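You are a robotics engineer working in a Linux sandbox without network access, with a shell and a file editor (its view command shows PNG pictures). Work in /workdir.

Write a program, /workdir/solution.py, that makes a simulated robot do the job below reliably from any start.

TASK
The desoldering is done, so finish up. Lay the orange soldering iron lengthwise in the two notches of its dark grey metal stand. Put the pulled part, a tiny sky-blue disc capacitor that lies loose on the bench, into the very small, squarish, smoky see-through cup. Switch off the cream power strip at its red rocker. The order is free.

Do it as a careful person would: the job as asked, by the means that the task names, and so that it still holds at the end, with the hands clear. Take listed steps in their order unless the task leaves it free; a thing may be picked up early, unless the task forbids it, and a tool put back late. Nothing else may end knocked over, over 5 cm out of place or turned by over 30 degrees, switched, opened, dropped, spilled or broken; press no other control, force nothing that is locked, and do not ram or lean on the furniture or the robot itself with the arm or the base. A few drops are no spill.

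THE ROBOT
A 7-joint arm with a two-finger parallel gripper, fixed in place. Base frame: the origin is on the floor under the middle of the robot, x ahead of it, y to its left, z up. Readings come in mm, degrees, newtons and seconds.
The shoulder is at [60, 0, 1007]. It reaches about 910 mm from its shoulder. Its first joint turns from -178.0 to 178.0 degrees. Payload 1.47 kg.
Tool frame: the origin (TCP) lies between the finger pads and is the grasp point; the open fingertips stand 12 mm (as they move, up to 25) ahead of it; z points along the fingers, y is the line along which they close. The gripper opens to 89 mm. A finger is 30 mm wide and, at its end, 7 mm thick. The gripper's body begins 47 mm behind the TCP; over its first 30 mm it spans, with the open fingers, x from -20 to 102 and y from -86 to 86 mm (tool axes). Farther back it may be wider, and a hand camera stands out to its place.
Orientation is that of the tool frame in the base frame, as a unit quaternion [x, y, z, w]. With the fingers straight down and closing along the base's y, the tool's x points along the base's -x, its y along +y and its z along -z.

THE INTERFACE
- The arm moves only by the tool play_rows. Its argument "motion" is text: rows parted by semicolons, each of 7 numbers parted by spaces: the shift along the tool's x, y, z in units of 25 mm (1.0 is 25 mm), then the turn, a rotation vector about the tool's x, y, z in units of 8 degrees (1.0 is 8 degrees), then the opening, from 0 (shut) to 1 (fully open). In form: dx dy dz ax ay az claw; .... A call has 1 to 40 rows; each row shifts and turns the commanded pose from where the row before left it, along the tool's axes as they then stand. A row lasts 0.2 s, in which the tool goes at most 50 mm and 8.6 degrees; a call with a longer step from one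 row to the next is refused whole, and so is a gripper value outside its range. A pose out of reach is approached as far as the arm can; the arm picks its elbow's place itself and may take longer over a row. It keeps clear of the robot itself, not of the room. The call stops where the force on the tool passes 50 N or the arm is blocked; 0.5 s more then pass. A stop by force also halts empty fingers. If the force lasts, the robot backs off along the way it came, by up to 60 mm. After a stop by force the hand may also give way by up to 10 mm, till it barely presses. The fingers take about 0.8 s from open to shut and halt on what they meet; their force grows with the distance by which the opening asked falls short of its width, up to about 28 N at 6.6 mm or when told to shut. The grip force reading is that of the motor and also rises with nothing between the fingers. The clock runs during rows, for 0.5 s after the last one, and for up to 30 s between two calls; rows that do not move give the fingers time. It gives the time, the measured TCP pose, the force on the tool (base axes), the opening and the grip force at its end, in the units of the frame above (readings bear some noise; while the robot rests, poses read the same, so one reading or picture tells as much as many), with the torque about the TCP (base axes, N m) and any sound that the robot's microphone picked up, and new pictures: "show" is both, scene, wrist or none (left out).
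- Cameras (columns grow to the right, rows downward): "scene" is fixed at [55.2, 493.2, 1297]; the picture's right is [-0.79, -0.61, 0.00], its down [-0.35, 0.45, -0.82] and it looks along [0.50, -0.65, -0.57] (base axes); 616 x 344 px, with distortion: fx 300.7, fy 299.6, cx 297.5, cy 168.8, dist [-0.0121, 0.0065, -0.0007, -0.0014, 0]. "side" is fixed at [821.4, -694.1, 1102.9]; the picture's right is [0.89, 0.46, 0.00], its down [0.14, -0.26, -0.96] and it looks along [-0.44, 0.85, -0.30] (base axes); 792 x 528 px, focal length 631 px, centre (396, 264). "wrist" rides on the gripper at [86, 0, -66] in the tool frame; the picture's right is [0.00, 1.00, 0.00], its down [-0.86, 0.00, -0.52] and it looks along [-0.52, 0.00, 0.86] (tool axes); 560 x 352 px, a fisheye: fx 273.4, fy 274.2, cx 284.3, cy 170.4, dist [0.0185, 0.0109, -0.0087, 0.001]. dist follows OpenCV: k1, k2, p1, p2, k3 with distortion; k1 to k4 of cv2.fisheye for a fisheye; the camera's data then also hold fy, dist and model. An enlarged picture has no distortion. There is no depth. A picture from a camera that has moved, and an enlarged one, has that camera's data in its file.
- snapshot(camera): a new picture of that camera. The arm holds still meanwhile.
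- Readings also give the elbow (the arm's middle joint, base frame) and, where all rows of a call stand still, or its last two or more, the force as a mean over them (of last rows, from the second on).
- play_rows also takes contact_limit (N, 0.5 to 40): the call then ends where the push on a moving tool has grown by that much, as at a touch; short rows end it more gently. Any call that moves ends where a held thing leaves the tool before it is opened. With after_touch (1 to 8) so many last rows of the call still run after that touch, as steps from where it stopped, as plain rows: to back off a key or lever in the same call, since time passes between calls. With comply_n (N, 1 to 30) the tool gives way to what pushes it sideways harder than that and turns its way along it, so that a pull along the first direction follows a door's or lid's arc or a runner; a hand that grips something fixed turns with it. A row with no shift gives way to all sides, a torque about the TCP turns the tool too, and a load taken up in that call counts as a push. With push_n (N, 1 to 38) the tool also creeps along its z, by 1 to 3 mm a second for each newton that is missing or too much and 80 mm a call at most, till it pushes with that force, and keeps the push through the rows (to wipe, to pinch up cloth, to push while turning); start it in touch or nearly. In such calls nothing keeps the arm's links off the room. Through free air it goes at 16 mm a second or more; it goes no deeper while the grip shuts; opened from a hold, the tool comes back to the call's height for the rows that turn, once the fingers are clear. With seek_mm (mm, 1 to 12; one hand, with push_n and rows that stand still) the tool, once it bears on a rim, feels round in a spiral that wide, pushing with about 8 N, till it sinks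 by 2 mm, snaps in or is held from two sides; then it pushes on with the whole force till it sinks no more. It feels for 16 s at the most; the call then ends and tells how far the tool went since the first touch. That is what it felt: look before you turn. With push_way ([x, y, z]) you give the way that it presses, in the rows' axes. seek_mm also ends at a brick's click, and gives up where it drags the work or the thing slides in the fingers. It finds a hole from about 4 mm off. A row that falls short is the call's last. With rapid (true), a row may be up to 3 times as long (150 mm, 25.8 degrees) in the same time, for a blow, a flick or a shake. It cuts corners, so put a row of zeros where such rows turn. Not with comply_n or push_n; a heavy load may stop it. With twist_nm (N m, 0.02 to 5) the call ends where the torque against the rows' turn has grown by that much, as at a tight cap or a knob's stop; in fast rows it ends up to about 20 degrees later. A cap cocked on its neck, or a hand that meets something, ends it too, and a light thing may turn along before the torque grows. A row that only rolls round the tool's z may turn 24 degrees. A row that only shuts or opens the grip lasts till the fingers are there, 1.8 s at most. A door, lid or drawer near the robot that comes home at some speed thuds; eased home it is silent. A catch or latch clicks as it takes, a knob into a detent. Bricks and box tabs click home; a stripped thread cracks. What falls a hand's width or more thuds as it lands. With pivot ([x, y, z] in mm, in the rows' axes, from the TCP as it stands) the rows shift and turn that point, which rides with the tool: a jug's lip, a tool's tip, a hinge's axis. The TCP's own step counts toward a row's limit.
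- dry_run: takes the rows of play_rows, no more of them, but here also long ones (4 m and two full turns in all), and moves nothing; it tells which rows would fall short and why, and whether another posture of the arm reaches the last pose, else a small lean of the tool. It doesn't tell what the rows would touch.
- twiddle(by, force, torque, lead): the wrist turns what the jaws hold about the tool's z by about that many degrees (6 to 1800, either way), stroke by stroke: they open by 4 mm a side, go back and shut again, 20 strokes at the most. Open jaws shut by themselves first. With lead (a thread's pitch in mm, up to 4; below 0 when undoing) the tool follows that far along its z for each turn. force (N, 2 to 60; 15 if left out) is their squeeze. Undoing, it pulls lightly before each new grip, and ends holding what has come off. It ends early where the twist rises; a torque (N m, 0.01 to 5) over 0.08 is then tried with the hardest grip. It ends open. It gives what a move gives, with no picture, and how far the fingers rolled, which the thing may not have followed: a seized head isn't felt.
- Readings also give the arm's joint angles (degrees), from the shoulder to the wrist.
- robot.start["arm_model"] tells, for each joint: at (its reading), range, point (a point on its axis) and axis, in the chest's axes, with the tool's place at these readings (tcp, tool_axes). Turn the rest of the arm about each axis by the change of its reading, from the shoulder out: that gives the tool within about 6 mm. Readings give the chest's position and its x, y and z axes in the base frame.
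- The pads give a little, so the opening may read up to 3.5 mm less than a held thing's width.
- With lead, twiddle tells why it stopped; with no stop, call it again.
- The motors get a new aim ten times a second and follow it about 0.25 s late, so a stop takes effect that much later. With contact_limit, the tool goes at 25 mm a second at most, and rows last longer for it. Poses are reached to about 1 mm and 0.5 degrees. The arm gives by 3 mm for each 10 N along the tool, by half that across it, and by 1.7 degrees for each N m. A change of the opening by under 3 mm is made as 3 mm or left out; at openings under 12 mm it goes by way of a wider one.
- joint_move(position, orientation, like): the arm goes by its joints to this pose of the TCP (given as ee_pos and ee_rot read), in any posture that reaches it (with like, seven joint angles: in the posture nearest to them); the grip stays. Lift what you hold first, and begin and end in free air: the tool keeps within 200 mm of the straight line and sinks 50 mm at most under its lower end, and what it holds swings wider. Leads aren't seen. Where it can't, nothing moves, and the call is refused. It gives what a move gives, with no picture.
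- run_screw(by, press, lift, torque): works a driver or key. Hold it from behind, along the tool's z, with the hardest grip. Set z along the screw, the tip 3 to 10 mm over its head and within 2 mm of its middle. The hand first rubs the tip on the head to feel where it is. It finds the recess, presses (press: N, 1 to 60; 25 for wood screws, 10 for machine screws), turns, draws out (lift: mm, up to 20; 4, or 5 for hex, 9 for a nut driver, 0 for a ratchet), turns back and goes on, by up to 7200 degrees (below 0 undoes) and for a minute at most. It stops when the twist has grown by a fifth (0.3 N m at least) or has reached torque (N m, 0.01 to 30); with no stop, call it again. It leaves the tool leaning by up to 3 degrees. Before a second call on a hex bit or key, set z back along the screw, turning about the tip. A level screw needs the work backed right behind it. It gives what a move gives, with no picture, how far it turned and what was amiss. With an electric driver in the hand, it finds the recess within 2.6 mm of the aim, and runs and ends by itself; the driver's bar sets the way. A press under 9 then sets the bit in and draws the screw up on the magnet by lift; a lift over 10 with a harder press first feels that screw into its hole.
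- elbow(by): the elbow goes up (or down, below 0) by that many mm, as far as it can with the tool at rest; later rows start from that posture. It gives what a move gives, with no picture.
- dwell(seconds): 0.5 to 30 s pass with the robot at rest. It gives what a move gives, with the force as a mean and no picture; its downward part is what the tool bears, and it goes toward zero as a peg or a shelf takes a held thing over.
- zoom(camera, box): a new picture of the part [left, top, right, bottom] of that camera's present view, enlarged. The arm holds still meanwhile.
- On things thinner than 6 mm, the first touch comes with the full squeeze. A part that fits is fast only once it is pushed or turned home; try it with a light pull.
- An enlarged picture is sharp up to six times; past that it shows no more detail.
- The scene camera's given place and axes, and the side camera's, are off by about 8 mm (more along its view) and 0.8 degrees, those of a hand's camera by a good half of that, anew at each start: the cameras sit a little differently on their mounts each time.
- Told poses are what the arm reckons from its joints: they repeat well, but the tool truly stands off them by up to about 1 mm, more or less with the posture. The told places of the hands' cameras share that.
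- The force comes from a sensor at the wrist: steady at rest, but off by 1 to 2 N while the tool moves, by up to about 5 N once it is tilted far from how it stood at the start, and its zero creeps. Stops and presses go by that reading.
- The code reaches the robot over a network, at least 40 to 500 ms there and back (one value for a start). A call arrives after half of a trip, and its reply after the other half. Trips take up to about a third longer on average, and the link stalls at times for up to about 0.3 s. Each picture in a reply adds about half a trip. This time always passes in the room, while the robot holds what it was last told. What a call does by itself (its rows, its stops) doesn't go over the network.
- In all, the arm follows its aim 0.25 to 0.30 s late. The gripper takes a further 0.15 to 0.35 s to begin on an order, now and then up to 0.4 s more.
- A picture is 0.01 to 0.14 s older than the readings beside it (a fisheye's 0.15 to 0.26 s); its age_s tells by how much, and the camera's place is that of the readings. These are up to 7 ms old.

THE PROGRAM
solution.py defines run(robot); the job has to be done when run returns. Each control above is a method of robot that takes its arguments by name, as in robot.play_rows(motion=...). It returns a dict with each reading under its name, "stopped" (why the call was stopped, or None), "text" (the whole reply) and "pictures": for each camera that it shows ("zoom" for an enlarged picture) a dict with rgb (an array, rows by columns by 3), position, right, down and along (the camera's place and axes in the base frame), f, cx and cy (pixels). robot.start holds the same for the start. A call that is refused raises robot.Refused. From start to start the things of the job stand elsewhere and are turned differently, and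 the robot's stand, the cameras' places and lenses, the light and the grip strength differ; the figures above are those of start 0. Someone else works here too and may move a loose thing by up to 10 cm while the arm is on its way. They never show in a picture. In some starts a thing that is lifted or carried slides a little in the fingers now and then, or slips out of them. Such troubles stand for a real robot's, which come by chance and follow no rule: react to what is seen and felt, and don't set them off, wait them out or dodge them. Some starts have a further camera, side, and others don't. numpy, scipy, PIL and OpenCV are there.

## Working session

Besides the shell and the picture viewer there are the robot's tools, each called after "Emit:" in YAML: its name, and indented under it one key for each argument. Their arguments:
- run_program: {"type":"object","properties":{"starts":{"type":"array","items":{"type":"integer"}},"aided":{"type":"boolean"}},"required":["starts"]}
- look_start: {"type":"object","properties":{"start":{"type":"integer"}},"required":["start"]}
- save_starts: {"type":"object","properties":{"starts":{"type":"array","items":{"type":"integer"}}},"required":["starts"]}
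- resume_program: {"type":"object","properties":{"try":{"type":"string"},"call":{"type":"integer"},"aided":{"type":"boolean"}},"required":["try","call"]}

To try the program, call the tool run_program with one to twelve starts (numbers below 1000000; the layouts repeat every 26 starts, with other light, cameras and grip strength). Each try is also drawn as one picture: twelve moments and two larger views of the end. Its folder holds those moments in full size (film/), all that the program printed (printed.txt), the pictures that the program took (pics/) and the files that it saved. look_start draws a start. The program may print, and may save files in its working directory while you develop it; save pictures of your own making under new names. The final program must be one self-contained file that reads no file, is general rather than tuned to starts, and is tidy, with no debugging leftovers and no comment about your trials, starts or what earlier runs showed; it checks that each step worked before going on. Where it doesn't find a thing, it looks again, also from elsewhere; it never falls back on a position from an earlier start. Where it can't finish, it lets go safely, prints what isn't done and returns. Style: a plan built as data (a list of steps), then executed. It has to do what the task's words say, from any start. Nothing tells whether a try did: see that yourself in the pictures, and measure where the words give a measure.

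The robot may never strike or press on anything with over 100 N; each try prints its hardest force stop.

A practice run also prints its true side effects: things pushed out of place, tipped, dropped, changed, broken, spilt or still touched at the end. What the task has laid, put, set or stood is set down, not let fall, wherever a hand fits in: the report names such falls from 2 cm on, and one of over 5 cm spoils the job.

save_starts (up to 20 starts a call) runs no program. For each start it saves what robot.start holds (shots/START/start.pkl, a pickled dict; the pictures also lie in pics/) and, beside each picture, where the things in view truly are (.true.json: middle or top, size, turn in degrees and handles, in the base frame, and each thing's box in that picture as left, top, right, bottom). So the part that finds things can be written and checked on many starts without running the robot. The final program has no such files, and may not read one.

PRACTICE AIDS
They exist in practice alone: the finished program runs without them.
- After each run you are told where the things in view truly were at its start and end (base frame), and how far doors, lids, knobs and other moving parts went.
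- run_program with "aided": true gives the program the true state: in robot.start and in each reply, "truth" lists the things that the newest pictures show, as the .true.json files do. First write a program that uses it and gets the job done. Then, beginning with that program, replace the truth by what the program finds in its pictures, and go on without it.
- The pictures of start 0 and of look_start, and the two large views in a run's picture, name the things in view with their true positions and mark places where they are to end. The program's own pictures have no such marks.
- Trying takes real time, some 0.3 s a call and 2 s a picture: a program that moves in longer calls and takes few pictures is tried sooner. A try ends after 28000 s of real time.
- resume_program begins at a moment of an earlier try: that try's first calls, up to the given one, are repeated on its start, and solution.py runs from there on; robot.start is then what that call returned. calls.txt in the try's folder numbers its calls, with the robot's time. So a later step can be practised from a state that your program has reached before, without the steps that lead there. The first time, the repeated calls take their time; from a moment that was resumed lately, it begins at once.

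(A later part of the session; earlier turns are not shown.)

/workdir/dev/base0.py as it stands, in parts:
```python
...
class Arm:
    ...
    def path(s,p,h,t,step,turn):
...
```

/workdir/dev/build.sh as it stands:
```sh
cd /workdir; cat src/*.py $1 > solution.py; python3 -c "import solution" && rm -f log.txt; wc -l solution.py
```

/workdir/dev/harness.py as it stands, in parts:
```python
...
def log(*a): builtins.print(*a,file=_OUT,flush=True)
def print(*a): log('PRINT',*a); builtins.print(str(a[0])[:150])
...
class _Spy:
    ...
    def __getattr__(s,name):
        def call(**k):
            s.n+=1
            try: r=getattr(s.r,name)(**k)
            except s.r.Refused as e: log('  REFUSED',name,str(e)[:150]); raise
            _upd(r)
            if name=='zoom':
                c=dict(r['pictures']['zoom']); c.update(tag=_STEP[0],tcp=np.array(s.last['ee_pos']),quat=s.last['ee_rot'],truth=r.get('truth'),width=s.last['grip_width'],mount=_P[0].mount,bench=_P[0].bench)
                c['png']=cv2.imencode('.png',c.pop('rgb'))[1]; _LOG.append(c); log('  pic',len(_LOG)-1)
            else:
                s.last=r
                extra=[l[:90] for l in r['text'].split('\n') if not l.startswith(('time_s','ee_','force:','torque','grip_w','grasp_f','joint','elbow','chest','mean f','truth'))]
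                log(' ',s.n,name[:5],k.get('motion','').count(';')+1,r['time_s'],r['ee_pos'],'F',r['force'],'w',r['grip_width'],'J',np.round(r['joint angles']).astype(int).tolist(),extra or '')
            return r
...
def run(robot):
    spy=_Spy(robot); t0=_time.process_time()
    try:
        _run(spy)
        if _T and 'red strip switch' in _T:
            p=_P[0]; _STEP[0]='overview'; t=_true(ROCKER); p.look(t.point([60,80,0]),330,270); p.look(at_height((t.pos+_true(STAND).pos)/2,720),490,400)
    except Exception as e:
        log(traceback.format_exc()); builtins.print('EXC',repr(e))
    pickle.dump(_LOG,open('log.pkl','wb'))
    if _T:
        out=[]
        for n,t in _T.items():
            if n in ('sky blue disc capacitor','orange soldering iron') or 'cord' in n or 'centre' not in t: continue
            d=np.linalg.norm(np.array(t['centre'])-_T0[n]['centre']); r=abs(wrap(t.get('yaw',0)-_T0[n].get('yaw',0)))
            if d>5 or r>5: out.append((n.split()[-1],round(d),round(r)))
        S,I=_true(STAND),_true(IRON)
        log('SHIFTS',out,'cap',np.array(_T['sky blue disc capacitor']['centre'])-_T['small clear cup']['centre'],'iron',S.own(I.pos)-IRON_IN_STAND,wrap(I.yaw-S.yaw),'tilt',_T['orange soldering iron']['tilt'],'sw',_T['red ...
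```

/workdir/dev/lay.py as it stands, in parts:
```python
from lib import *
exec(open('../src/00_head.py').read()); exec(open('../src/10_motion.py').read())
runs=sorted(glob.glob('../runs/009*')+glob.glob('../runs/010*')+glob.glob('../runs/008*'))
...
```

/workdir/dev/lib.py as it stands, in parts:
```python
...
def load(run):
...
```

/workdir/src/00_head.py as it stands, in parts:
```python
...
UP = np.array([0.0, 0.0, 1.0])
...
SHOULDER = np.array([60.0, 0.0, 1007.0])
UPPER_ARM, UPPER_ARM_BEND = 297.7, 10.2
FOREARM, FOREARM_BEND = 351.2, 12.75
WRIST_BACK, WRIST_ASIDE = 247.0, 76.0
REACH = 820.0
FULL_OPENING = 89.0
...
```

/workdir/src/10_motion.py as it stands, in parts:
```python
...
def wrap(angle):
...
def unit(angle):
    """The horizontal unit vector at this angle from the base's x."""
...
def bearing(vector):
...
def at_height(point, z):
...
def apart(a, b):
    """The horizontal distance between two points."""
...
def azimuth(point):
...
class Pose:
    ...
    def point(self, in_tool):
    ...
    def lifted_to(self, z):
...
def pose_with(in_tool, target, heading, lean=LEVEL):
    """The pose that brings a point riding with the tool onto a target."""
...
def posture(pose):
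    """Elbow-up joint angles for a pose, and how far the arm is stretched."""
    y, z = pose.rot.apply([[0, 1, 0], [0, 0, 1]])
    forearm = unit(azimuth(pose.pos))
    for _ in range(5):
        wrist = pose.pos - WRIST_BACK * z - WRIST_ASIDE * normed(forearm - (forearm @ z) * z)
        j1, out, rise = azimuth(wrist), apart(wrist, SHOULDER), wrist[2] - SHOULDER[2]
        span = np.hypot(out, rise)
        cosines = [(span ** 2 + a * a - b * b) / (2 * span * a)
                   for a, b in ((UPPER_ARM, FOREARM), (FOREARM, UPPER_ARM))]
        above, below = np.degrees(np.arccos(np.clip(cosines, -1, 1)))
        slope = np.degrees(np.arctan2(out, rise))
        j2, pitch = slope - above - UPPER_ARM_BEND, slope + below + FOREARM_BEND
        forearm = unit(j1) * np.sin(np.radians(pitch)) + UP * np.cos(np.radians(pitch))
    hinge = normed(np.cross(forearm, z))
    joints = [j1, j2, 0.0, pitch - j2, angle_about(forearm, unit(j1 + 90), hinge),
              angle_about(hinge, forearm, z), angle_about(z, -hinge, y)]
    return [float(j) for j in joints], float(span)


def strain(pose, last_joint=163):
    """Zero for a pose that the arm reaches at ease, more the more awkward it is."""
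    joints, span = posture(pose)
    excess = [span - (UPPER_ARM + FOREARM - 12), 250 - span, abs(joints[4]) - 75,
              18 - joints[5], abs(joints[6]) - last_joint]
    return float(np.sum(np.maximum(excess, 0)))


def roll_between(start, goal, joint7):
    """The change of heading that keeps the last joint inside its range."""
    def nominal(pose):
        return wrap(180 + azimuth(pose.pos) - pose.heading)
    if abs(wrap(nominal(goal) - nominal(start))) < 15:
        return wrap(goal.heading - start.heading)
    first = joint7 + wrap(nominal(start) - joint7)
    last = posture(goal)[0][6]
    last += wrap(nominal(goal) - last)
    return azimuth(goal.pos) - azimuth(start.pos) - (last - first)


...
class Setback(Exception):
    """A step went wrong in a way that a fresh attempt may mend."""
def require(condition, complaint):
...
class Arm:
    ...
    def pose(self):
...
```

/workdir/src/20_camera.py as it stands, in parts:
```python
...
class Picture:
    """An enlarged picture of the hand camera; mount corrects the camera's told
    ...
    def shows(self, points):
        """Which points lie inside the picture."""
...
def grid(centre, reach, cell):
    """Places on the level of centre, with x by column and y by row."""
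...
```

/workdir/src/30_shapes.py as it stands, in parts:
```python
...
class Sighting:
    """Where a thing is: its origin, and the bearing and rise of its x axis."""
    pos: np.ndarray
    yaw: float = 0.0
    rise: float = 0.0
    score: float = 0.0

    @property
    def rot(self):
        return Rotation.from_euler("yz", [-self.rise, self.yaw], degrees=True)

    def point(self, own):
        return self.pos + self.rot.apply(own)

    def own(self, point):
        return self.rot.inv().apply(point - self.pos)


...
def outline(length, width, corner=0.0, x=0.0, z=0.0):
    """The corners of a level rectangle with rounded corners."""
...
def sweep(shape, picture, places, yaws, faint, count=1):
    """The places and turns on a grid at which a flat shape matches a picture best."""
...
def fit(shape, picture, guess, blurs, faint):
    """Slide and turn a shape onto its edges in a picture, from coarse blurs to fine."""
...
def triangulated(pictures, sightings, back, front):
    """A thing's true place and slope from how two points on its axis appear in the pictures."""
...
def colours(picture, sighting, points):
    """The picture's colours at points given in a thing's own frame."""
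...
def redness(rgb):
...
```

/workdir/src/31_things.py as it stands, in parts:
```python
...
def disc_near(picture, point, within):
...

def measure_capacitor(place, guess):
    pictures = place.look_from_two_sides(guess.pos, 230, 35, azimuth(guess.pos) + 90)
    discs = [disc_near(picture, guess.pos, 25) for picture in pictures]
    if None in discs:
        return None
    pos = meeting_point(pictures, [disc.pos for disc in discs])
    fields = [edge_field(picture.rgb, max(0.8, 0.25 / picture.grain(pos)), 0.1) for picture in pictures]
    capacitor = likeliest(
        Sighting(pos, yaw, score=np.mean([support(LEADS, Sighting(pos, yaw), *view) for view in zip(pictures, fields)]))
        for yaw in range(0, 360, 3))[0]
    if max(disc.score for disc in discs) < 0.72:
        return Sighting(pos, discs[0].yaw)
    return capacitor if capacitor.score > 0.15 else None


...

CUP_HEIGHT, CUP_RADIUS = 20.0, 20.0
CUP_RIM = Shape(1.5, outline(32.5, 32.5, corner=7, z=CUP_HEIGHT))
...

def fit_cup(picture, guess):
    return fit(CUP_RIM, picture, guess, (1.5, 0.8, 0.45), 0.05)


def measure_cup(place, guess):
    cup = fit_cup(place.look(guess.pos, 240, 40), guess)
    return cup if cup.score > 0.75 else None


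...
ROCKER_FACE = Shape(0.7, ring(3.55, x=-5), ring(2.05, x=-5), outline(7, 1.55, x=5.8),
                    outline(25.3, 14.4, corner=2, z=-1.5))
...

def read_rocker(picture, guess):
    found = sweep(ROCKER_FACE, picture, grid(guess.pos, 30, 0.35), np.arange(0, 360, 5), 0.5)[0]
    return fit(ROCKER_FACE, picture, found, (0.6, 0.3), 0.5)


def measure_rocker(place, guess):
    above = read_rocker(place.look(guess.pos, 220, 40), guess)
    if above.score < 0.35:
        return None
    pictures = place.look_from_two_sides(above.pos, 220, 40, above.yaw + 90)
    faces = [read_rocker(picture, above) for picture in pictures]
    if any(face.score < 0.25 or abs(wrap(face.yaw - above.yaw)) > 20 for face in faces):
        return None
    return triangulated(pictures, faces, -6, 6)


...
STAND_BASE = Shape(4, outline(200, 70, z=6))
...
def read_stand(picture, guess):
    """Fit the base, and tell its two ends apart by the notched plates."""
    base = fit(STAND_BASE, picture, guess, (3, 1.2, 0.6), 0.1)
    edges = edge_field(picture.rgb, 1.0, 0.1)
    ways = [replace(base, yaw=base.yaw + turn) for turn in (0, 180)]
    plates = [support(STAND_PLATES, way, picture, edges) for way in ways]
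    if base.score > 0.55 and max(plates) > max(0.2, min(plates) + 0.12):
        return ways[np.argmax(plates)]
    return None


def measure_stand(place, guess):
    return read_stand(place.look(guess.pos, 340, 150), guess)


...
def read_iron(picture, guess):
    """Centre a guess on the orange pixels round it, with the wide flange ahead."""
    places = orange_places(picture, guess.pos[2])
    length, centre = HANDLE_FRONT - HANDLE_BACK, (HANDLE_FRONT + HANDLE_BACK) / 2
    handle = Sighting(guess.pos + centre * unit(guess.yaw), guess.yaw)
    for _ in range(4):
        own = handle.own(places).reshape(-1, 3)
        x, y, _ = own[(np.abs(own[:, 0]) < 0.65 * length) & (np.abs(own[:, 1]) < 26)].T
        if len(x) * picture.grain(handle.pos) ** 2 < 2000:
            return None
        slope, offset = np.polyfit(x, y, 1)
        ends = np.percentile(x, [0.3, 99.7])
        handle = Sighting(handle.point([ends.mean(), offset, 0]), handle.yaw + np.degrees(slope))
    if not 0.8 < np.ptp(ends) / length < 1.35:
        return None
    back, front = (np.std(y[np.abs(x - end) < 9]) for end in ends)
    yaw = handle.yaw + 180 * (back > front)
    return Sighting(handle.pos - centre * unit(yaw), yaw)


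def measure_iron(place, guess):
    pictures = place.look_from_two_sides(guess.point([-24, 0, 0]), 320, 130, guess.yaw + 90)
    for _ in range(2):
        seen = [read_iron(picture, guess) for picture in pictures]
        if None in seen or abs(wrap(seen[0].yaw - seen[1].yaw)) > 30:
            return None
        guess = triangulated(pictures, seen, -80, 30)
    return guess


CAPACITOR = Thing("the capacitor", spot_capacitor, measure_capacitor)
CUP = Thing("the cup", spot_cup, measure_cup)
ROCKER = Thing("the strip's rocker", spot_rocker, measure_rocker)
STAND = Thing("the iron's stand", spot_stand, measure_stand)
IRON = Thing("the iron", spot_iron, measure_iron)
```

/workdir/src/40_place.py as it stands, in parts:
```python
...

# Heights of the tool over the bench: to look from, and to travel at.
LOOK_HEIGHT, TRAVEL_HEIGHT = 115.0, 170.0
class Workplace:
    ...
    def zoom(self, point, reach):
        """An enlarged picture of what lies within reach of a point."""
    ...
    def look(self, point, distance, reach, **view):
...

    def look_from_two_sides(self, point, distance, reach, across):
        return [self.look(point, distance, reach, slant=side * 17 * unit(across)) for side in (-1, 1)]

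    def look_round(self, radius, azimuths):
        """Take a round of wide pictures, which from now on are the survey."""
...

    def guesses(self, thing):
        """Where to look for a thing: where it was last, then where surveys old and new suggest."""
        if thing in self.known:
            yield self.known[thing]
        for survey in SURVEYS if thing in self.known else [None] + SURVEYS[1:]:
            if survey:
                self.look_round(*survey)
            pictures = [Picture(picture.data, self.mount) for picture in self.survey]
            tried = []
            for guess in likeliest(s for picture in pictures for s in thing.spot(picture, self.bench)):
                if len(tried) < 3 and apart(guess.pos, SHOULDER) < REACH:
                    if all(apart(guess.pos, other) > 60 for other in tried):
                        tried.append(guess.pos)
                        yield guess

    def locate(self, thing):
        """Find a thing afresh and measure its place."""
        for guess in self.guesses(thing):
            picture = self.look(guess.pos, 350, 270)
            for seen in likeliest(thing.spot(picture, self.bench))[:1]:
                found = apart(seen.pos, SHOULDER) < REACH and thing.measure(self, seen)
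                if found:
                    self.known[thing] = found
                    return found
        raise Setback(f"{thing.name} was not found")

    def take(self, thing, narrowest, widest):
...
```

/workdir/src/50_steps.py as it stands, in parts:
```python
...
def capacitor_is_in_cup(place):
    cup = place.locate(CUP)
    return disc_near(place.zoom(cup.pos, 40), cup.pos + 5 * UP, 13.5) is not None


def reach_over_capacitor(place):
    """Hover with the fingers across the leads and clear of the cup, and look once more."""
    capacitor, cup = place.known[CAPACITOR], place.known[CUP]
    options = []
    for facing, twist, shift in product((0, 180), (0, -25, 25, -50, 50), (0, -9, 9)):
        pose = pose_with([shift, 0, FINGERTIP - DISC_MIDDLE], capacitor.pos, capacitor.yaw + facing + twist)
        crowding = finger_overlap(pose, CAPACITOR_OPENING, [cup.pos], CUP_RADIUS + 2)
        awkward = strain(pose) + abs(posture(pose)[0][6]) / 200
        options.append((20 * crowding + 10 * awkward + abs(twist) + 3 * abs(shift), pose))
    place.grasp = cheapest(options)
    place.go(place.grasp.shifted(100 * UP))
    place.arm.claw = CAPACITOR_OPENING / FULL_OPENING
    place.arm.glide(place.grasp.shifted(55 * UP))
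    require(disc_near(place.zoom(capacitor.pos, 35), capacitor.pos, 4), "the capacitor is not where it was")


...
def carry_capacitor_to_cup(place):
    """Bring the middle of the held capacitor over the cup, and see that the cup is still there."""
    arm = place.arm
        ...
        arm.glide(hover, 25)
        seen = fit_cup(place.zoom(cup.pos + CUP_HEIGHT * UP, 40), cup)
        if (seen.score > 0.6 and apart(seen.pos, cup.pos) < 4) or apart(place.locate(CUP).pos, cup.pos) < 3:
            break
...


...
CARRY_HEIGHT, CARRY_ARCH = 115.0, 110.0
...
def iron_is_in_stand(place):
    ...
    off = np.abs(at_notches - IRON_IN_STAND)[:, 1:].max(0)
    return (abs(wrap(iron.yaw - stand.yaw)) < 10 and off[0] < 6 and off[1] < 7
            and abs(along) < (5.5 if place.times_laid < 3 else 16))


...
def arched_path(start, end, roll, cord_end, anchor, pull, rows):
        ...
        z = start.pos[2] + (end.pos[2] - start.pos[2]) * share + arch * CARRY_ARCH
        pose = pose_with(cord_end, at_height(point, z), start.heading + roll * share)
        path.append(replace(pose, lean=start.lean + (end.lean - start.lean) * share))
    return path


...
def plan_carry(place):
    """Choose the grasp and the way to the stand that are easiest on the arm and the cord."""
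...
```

```bash
cd /workdir && python3 - <<'E'
import re
def sub(f,a,b,n=1):
    s=open(f).read(); assert s.count(a)>=1,(f,a); open(f,'w').write(s.replace(a,b) if n==0 else s.replace(a,b,n))
T='src/31_things.py'
sub(T,'''def measure_capacitor(place, guess):
    pictures = place.look_from_two_sides(guess.pos, 230, 35, azimuth(guess.pos) + 90)
    discs = [disc_near(picture, guess.pos, 25) for picture in pictures]
    if None in discs:
        return None
    pos = meeting_point''','''def measure_capacitor(place, guess):
    """Place the disc from two sides, and find its leads; a disc on edge shows its way by its outline."""
    pictures, discs = place.read_closely(lambda picture, _: disc_near(picture, guess.pos, 25),
                                         Sighting(guess.pos, azimuth(guess.pos)), 230, 35, views=2)
    if not discs:
        return None
    pos = meeting_point''')
sub(T,'''def fit_cup(picture, guess):
    return fit(CUP_RIM, picture, guess, (1.5, 0.8, 0.45), 0.05)


def measure_cup(place, guess):
    cup = fit_cup(place.look(guess.pos, 240, 40), guess)
    return cup if cup.score > 0.75 else None
''','''def read_cup(picture, guess):
    """Fit the rim; part of it may be hidden where the cup was surely seen before."""
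    cup = fit(CUP_RIM, picture, guess, (1.5, 0.8, 0.45), 0.05)
    return cup if cup.score > (0.5 if guess.sure and apart(cup.pos, guess.pos) < 6 else 0.75) else None


def measure_cup(place, guess):
    _, cups = place.read_closely(read_cup, guess, 240, 40, views=1)
    return cups[0] if cups else None
''')
sub(T,'''def read_rocker(picture, guess):
    found = sweep(ROCKER_FACE, picture, grid(guess.pos, 30, 0.35), np.arange(0, 360, 5), 0.5)[0]
    return fit(ROCKER_FACE, picture, found, (0.6, 0.3), 0.5)


def measure_rocker(place, guess):
    above = read_rocker(place.look(guess.pos, 220, 40), guess)
    if above.score < 0.35:
        return None
    pictures = place.look_from_two_sides(above.pos, 220, 40, above.yaw + 90)
    faces = [read_rocker(picture, above) for picture in pictures]
    if any(face.score < 0.25 or abs(wrap(face.yaw - above.yaw)) > 20 for face in faces):
        return None
    return triangulated(pictures, faces, -6, 6)
''','''def read_rocker(picture, guess):
    """Fit the face with its O and I, unless glare washes it out."""
    found = sweep(ROCKER_FACE, picture, grid(guess.pos, 30, 0.35), np.arange(0, 360, 5), 0.5)[0]
    face = fit(ROCKER_FACE, picture, found, (0.6, 0.3), 0.5)
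    red = redness(colours(picture, face, list(product(range(-8, 9, 2), (-4.7, 4.7), [0])))) > 0.12
    return face if face.score > 0.35 and red.mean() > 0.4 else None


def measure_rocker(place, guess):
    pictures, faces = place.read_closely(read_rocker, guess, 220, 40, views=2)
    if not faces or abs(wrap(faces[0].yaw - faces[1].yaw)) > 20:
        return None
    rocker = replace(triangulated(pictures, faces, -6, 6), pos=(faces[0].pos + faces[1].pos) / 2)
    return rocker if abs(rocker.rise) > 4 else None
''')
sub(T,'''    base = fit(STAND_BASE, picture, guess, (3, 1.2, 0.6), 0.1)
    edges''','''    starts = [replace(guess, pos=guess.point([x, 0, 0])) for x in (0, -16, 16)]
    base = likeliest(fit(STAND_BASE, picture, start, (3, 1.2, 0.6), 0.1) for start in starts)[0]
    if guess.sure and base.score > 0.55 and apart(base.pos, guess.pos) < 6:
        return base
    edges''')
sub(T,'''    return read_stand(place.look(guess.pos, 340, 150), guess)
''','''    _, stands = place.read_closely(read_stand, guess, 340, 150, views=1)
    return stands[0] if stands else None
''')
sub(T,'''    pictures = place.look_from_two_sides(guess.point([-24, 0, 0]), 320, 130, guess.yaw + 90)
    for _ in range(2):
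        seen = [read_iron(picture, guess) for picture in pictures]
        if None in seen or abs(wrap(seen[0].yaw - seen[1].yaw)) > 30:
            return None
        guess = triangulated(pictures, seen, -80, 30)
    return guess
''','''    """Place the handle from two sides, and once more at the height that this gives."""
    pictures, _ = place.read_closely(read_iron, guess, 320, 155, views=2)
    for _ in range(2):
        seen = [read_iron(picture, guess) for picture in pictures]
        if not seen or not all(seen) or abs(wrap(seen[0].yaw - seen[1].yaw)) > 30:
            return None
        guess = triangulated(pictures, seen, -80, 30)
    return guess
''')
S='src/30_shapes.py'
sub(S,'''    """Where a thing is: its origin, and the bearing and rise of its x axis."""
    pos: np.ndarray
    yaw: float = 0.0
    rise: float = 0.0
    score: float = 0.0
''','''    """Where a thing is: its origin, and the bearing and rise of its x axis.
    It is sure once close pictures have confirmed it."""
    pos: np.ndarray
    yaw: float = 0.0
    rise: float = 0.0
    score: float = 0.0
    sure: bool = False
''')
W='src/40_place.py'
sub(W,'''    def look_from_two_sides(self, point, distance, reach, across):
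        return [self.look(point, distance, reach, slant=side * 17 * unit(across)) for side in (-1, 1)]
''','''    def read_closely(self, read, guess, distance, reach, views):
        """So many close pictures of a thing, with what read finds in them. Glare or
        the cord may spoil a picture, and then one from another side takes its place."""
        pictures, sightings = [], []
        for slant in SLANTS[views]:
            picture = self.look(guess.pos, distance, reach, slant=slant * unit(guess.yaw + 90))
            sighting = read(picture, guess)
            if sighting:
                pictures.append(picture)
                sightings.append(sighting)
            if len(pictures) == views:
                return pictures, sightings
        return [], []
''')
sub(W,'''# Heights of the tool''','''# The slants to look from, for one picture of a thing and for two.
SLANTS = {1: (0, 18, -18), 2: (18, -18, 0, 32)}

# Heights of the tool''')
sub(W,'''        """Find a thing afresh and measure its place."""
        for guess in self.guesses(thing):
            picture = self.look(guess.pos, 350, 270)
            for seen in likeliest(thing.spot(picture, self.bench))[:1]:
                found = apart(seen.pos, SHOULDER) < REACH and thing.measure(self, seen)
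                if found:
                    self.known[thing] = found
                    return found
        raise Setback(f"{thing.name} was not found")
''','''        """Find a thing afresh and measure its place."""
        for guess in self.guesses(thing):
            found = apart(guess.pos, SHOULDER) < REACH and thing.measure(self, guess)
            if found:
                self.known[thing] = replace(found, sure=True)
                return self.known[thing]
        raise Setback(f"{thing.name} was not found")
''')
sub(W,'''    def guesses(self, thing):
        """Where to look for a thing: where it was last, then where surveys old and new suggest."""
        if thing in self.known:
            yield self.known[thing]
        for survey in SURVEYS if thing in self.known else [None] + SURVEYS[1:]:
            if survey:
                self.look_round(*survey)
            pictures = [Picture(picture.data, self.mount) for picture in self.survey]
            tried = []
            for guess in likeliest(s for picture in pictures for s in thing.spot(picture, self.bench)):
                if len(tried) < 3 and apart(guess.pos, SHOULDER) < REACH:
                    if all(apart(guess.pos, other) > 60 for other in tried):
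                        tried.append(guess.pos)
                        yield guess
''','''    def spotted(self, thing, pictures, count):
        """The likeliest few places of a thing in some wide pictures."""
        pictures = [Picture(picture.data, self.mount) for picture in pictures]
        best = []
        for seen in likeliest(s for picture in pictures for s in thing.spot(picture, self.bench)):
            if apart(seen.pos, SHOULDER) < REACH and all(apart(seen.pos, other.pos) > 60 for other in best):
                best.append(seen)
        return best[:count]

    def guesses(self, thing):
        """Where to look for a thing: where it was last, round there, and where surveys suggest."""
        last = self.known.get(thing)
        if last and last.sure:
            yield last
        if last:
            yield from self.spotted(thing, [self.look(last.pos, 350, 270)], 2)
        for survey in SURVEYS if last else [None] + SURVEYS:
            if survey:
                self.look_round(*survey)
            for rough in self.spotted(thing, self.survey, 3):
                yield from self.spotted(thing, [self.look(rough.pos, 350, 270)], 1)
''')
sub(W,"found = apart(guess.pos, SHOULDER) < REACH and thing.measure(self, guess)","found = thing.measure(self, guess)")
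P='src/50_steps.py'
sub(P,'''    cup = place.locate(CUP)
    return disc_near(place.zoom(cup.pos, 40), cup.pos + 5 * UP, 13.5) is not None
''','''    cup, capacitor = place.locate(CUP), place.known.get(CAPACITOR)
    if not capacitor or apart(capacitor.pos, cup.pos) > 60:
        return False
    _, discs = place.read_closely(lambda picture, _: disc_near(picture, cup.pos + 5 * UP, CUP_INSIDE),
                                  cup, 240, 40, views=1)
    return bool(discs)
''')
sub(T,"CUP_HEIGHT, CUP_RADIUS = 20.0, 20.0","CUP_HEIGHT, CUP_RADIUS, CUP_INSIDE = 20.0, 20.0, 13.5")
sub(P,'''    capacitor, cup = place.known[CAPACITOR], place.known[CUP]
    options = []''','''    capacitor, cup = place.known[CAPACITOR], place.known[CUP]
    require(apart(capacitor.pos, cup.pos) > CUP_INSIDE, "the capacitor seems to be in the cup already")
    options = []''')
sub(P,'''        seen = fit_cup(place.zoom(cup.pos + CUP_HEIGHT * UP, 40), cup)
        if (seen.score > 0.6 and apart(seen.pos, cup.pos) < 4) or apart(place.locate(CUP).pos, cup.pos) < 3:''','''        seen = read_cup(place.zoom(cup.pos + CUP_HEIGHT * UP, 40), cup)
        if (seen and apart(seen.pos, cup.pos) < 4) or apart(place.locate(CUP).pos, cup.pos) < 3:''')
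sub(P,"off[0] < 6 and off[1] < 7","off[0] < 7 and off[1] < 11")
sub(P,'''        pose = pose_with(cord_end, at_height(point, z), start.heading + roll * share)
        path.append(replace(pose, lean=start.lean + (end.lean - start.lean) * share))
''','''        pose = pose_with(cord_end, at_height(point, z), start.heading + roll * share)
        pose.lean = start.lean + (end.lean - start.lean) * share
        path.append(pose.lifted_to(np.clip(ceiling(pose), z - arch * CARRY_ARCH, z)))
''')
M='src/10_motion.py'
sub(M,'''    """Elbow-up joint angles for a pose, and how far the arm is stretched."""''','''    """Elbow-up joint angles for a pose, and the place of the wrist."""''')
sub(M,"    return [float(j) for j in joints], float(span)","    return [float(j) for j in joints], wrist")
sub(M,'''    joints, span = posture(pose)
    excess = [span - (UPPER_ARM + FOREARM - 12), 250 - span,''','''    joints, wrist = posture(pose)
    span = np.linalg.norm(wrist - SHOULDER)
    excess = [span - STRETCH, 250 - span,''')
sub(M,'''def roll_between(''','''def ceiling(pose):
    """The height up to which the arm can lift a pose."""
    wrist = posture(pose)[1]
    rise = np.sqrt(max(0, (STRETCH - 10) ** 2 - apart(wrist, SHOULDER) ** 2))
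    return pose.pos[2] + SHOULDER[2] + rise - wrist[2]


def roll_between(''')
sub('src/00_head.py',"REACH = 820.0","STRETCH, REACH = UPPER_ARM + FOREARM - 12, 820.0")
H='dev/harness.py'
sub(H,"_LOG.append(c); log('  pic',len(_LOG)-1)","_LOG.append(c); log('  pic',len(_LOG)-1,'drift %.1f %.2f age %s'%(np.linalg.norm(np.subtract(r['ee_pos'],s.last['ee_pos'])),np.degrees((Rotation.from_quat(r['ee_rot']).inv()*Rotation.from_quat(s.last['ee_rot'])).magnitude()),c.get('age_s')) if 'ee_pos' in r else sorted(r))")
sub(H,"'sw',_T['red strip switch']['now'],","'cuptilt',_T['small clear cup'].get('tilt'),'sw',_T['red strip switch']['now'],")
E
sh dev/build.sh dev/harness.py; cd dev; python3 - <<'E'
import pickle
L=pickle.load(open('layouts.pkl','rb')); print(type(L)); k=list(L)[0] if isinstance(L,dict) else 0; print(k,str(L[k])[:1500])
E
```

```text
1377 solution.py
<class 'dict'>
1 {'orange soldering iron': {'name': 'orange soldering iron', 'centre': [533.0, 351.0, 736.0], 'size': [287.0, 39.0, 37.0], 'yaw': -91.0, 'tilt': 3, 'foot_top_z': [712.0, 761.0]}, 'iron rest': {'name': 'iron rest', 'top': [400.0, 426.0, 752.0], 'size': [52.0, 300.0], 'yaw': 17.0}, 'sky blue disc capacitor': {'name': 'sky blue disc capacitor', 'centre': [587.0, -16.0, 722.0], 'size': [16.0, 9.0, 4.0], 'yaw': -91.0, 'tilt': 0, 'foot_top_z': [720.0, 724.0]}, 'small clear cup': {'name': 'small clear cup', 'centre': [435.0, 48.0, 730.0], 'size': [32.0, 32.0, 20.0], 'yaw': 106.0, 'tilt': 0, 'foot_top_z': [720.0, 740.0]}, 'red strip switch': {'name': 'red strip switch', 'centre': [698.0, 151.0, 751.0], 'handles': [[699.0, 151.0, 755.0]], 'moves': 'turns', 'axis': [0.02, 1.0, 0.0], 'pivot': [697.0, 151.0, 749.0], 'now': 12.0, 'shut_open': [-12.0, 12.0]}, 'soldering iron rest': {'name': 'soldering iron rest', 'centre':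 [397.0, 438.0, 753.0], 'size': [70.0, 200.0, 67.0], 'yaw': 17.0, 'tilt': 0, 'foot_top_z': [720.0, 787.0]}, 'black remote control': {'name': 'black remote control', 'centre': [598.0, 205.0, 729.0], 'size': [46.0, 175.0, 17.0], 'yaw': -9.0, 'tilt': 0, 'foot_top_z': [720.0, 737.0]}, 'black iron plug': {'name': 'black iron plug', 'centre': [704.0, 193.0, 743.0], 'size': [36.0, 40.0, 43.0], 'yaw': -91.0, 'tilt': 0, 'foot_top_z': [721.0, 764.0]}, 'flux tin lid': {'name': 'flux tin lid', 'centre': [625.0, -151.0, 739.0], 'size': [66.0, 64.0, 8.0], 'yaw': -91.0, 'tilt': 0, 'foot_
```

```bash
cd /workdir && python3 - <<'E'
def sub(f,a,b,n=1):
    s=open(f).read(); assert s.count(a)>=1,(f,a); open(f,'w').write(s.replace(a,b,n))
sub('src/31_things.py','''    if not 0.8 < np.ptp(ends) / length < 1.35:
''','''    whole = picture.shows(handle.point([[side * (np.ptp(ends) / 2 + 6), 0, 0] for side in (-1, 1)])).all()
    if not (whole and 0.8 < np.ptp(ends) / length < 1.35):
''')
E
sh dev/build.sh dev/harness.py; cd dev; cat > t_plan.py <<'E'
import glob,pickle,time
for f in sorted(glob.glob('/workdir/src/*.py')): exec(compile(open(f).read(),f,'exec'))
L=pickle.load(open('layouts.pkl','rb'))
class Pl: pass
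for k in sorted(L):
    if k>25: continue
    T=L[k]; p=Pl(); p.bench=720.; p.blocked=0
    t=T['orange soldering iron']; I=Sighting(np.array(t['centre']),t['yaw']+180,2.)
    t=T['iron rest']; S=Sighting(at_height(t['top'],720)+12*unit(t['yaw']+90),t['yaw']+90)
    t=T['red strip switch']; R=Sighting(np.array(t['handles'][0],float),bearing(np.cross(t['axis'],UP)))
    p.known={IRON:I,STAND:S,ROCKER:R}; t0=time.time(); plan_carry(p); c=p.carry
    J=np.array([posture(q)[0] for q in [c.grasp]+c.path]); cup=S.own(np.array(T['small clear cup']['centre']))
    print(k,'facing',c.facing,'lean %.0f'%np.linalg.norm(c.grasp.lean),'rows',len(c.path),'roll %.0f'%(c.path[-1].heading-c.grasp.heading),'top %.0f'%max(q.pos[2] for q in c.path),
      'strain %.0f'%max(strain(q,180) for q in [c.grasp]+c.path),'J7 %.0f %.0f'%(J[0,6],J[-1,6]),'step %.0f'%max(np.linalg.norm(a.pos-b.pos) for a,b in zip(c.path,c.path[1:])),'cup in stand',cup[:2].round(),'t %.1f'%(time.time()-t0))
E
python3 t_plan.py
```

```text
1378 solution.py
0 facing -1 lean 0 rows 25 roll 12 top 863 strain 0 J7 -57 -86 step 14 cup in stand [-372.  -50.] t 0.7
1 facing -1 lean 0 rows 12 roll 18 top 868 strain 0 J7 -54 -62 step 12 cup in stand [-384.   77.] t 0.7
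2 facing 1 lean 0 rows 81 roll -147 top 963 strain 8 J7 4 155 step 21 cup in stand [-576. -124.] t 0.8
3 facing 1 lean 0 rows 89 roll 162 top 968 strain 0 J7 124 -37 step 9 cup in stand [307. 241.] t 0.8
4 facing -1 lean 0 rows 32 roll 57 top 900 strain 0 J7 49 -25 step 29 cup in stand [-353. -196.] t 0.8
5 facing 1 lean 0 rows 83 roll 150 top 968 strain 0 J7 118 -25 step 12 cup in stand [537. 265.] t 0.8
6 facing -1 lean 0 rows 56 roll 100 top 935 strain 0 J7 45 -85 step 21 cup in stand [-180.   19.] t 0.8
7 facing -1 lean 0 rows 60 roll -109 top 942 strain 0 J7 41 129 step 23 cup in stand [143. 223.] t 0.8
8 facing 1 lean 0 rows 104 roll -190 top 968 strain 0 J7 -52 130 step 10 cup in stand [-230.  -96.] t 0.8
9 facing -1 lean 0 rows 59 roll -107 top 940 strain 0 J7 -131 -52 step 20 cup in stand [ -56. -237.] t 0.8
10 facing 1 lean 0 rows 70 roll -127 top 957 strain 0 J7 -134 -33 step 24 cup in stand [291. 159.] t 0.8
11 facing -1 lean 0 rows 31 roll -23 top 872 strain 1 J7 -29 -23 step 15 cup in stand [-315. -319.] t 0.8
12 facing 1 lean 0 rows 109 roll -199 top 968 strain 0 J7 -105 106 step 13 cup in stand [-506.  372.] t 0.8
13 facing -1 lean 0 rows 46 roll -83 top 921 strain 0 J7 -53 37 step 25 cup in stand [  68. -389.] t 0.8
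14 facing -1 lean 0 rows 20 roll -28 top 876 strain 0 J7 -56 -35 step 21 cup in stand [-197.  -94.] t 0.8
15 facing -1 lean 0 rows 38 roll 67 top 865 strain 0 J7 -47 -106 step 7 cup in stand [-157.  364.] t 0.8
16 facing 1 lean 0 rows 12 roll -11 top 863 strain 0 J7 -56 -35 step 14 cup in stand [543. -83.] t 0.7
17 facing 1 lean 0 rows 8 roll 1 top 860 strain 0 J7 -48 -52 step 9 cup in stand [288. 168.] t 0.7
18 facing 1 lean 0 rows 117 roll -214 top 964 strain 0 J7 -54 167 step 22 cup in stand [-367. -363.] t 0.8
19 facing 1 lean 0 rows 77 roll 139 top 967 strain 0 J7 135 18 step 13 cup in stand [324. 508.] t 0.8
20 facing -1 lean 0 rows 14 roll -23 top 871 strain 0 J7 -52 -20 step 18 cup in stand [-560. -313.] t 0.7
21 facing -1 lean 0 rows 39 roll 70 top 910 strain 0 J7 44 -52 step 17 cup in stand [-361. -221.] t 0.8
22 facing -1 lean 0 rows 37 roll 65 top 906 strain 0 J7 40 -53 step 19 cup in stand [-228.   30.] t 0.8
23 facing -1 lean 0 rows 29 roll 51 top 894 strain 0 J7 -58 -104 step 8 cup in stand [-177.  257.] t 0.8
24 facing 1 lean 0 rows 41 roll -15 top 866 strain 0 J7 -39 -61 step 17 cup in stand [170.  13.] t 0.8
25 facing -1 lean 0 rows 5 roll 3 top 860 strain 0 J7 -51 -57 step 9 cup in stand [-423. -265.] t 0.7
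```

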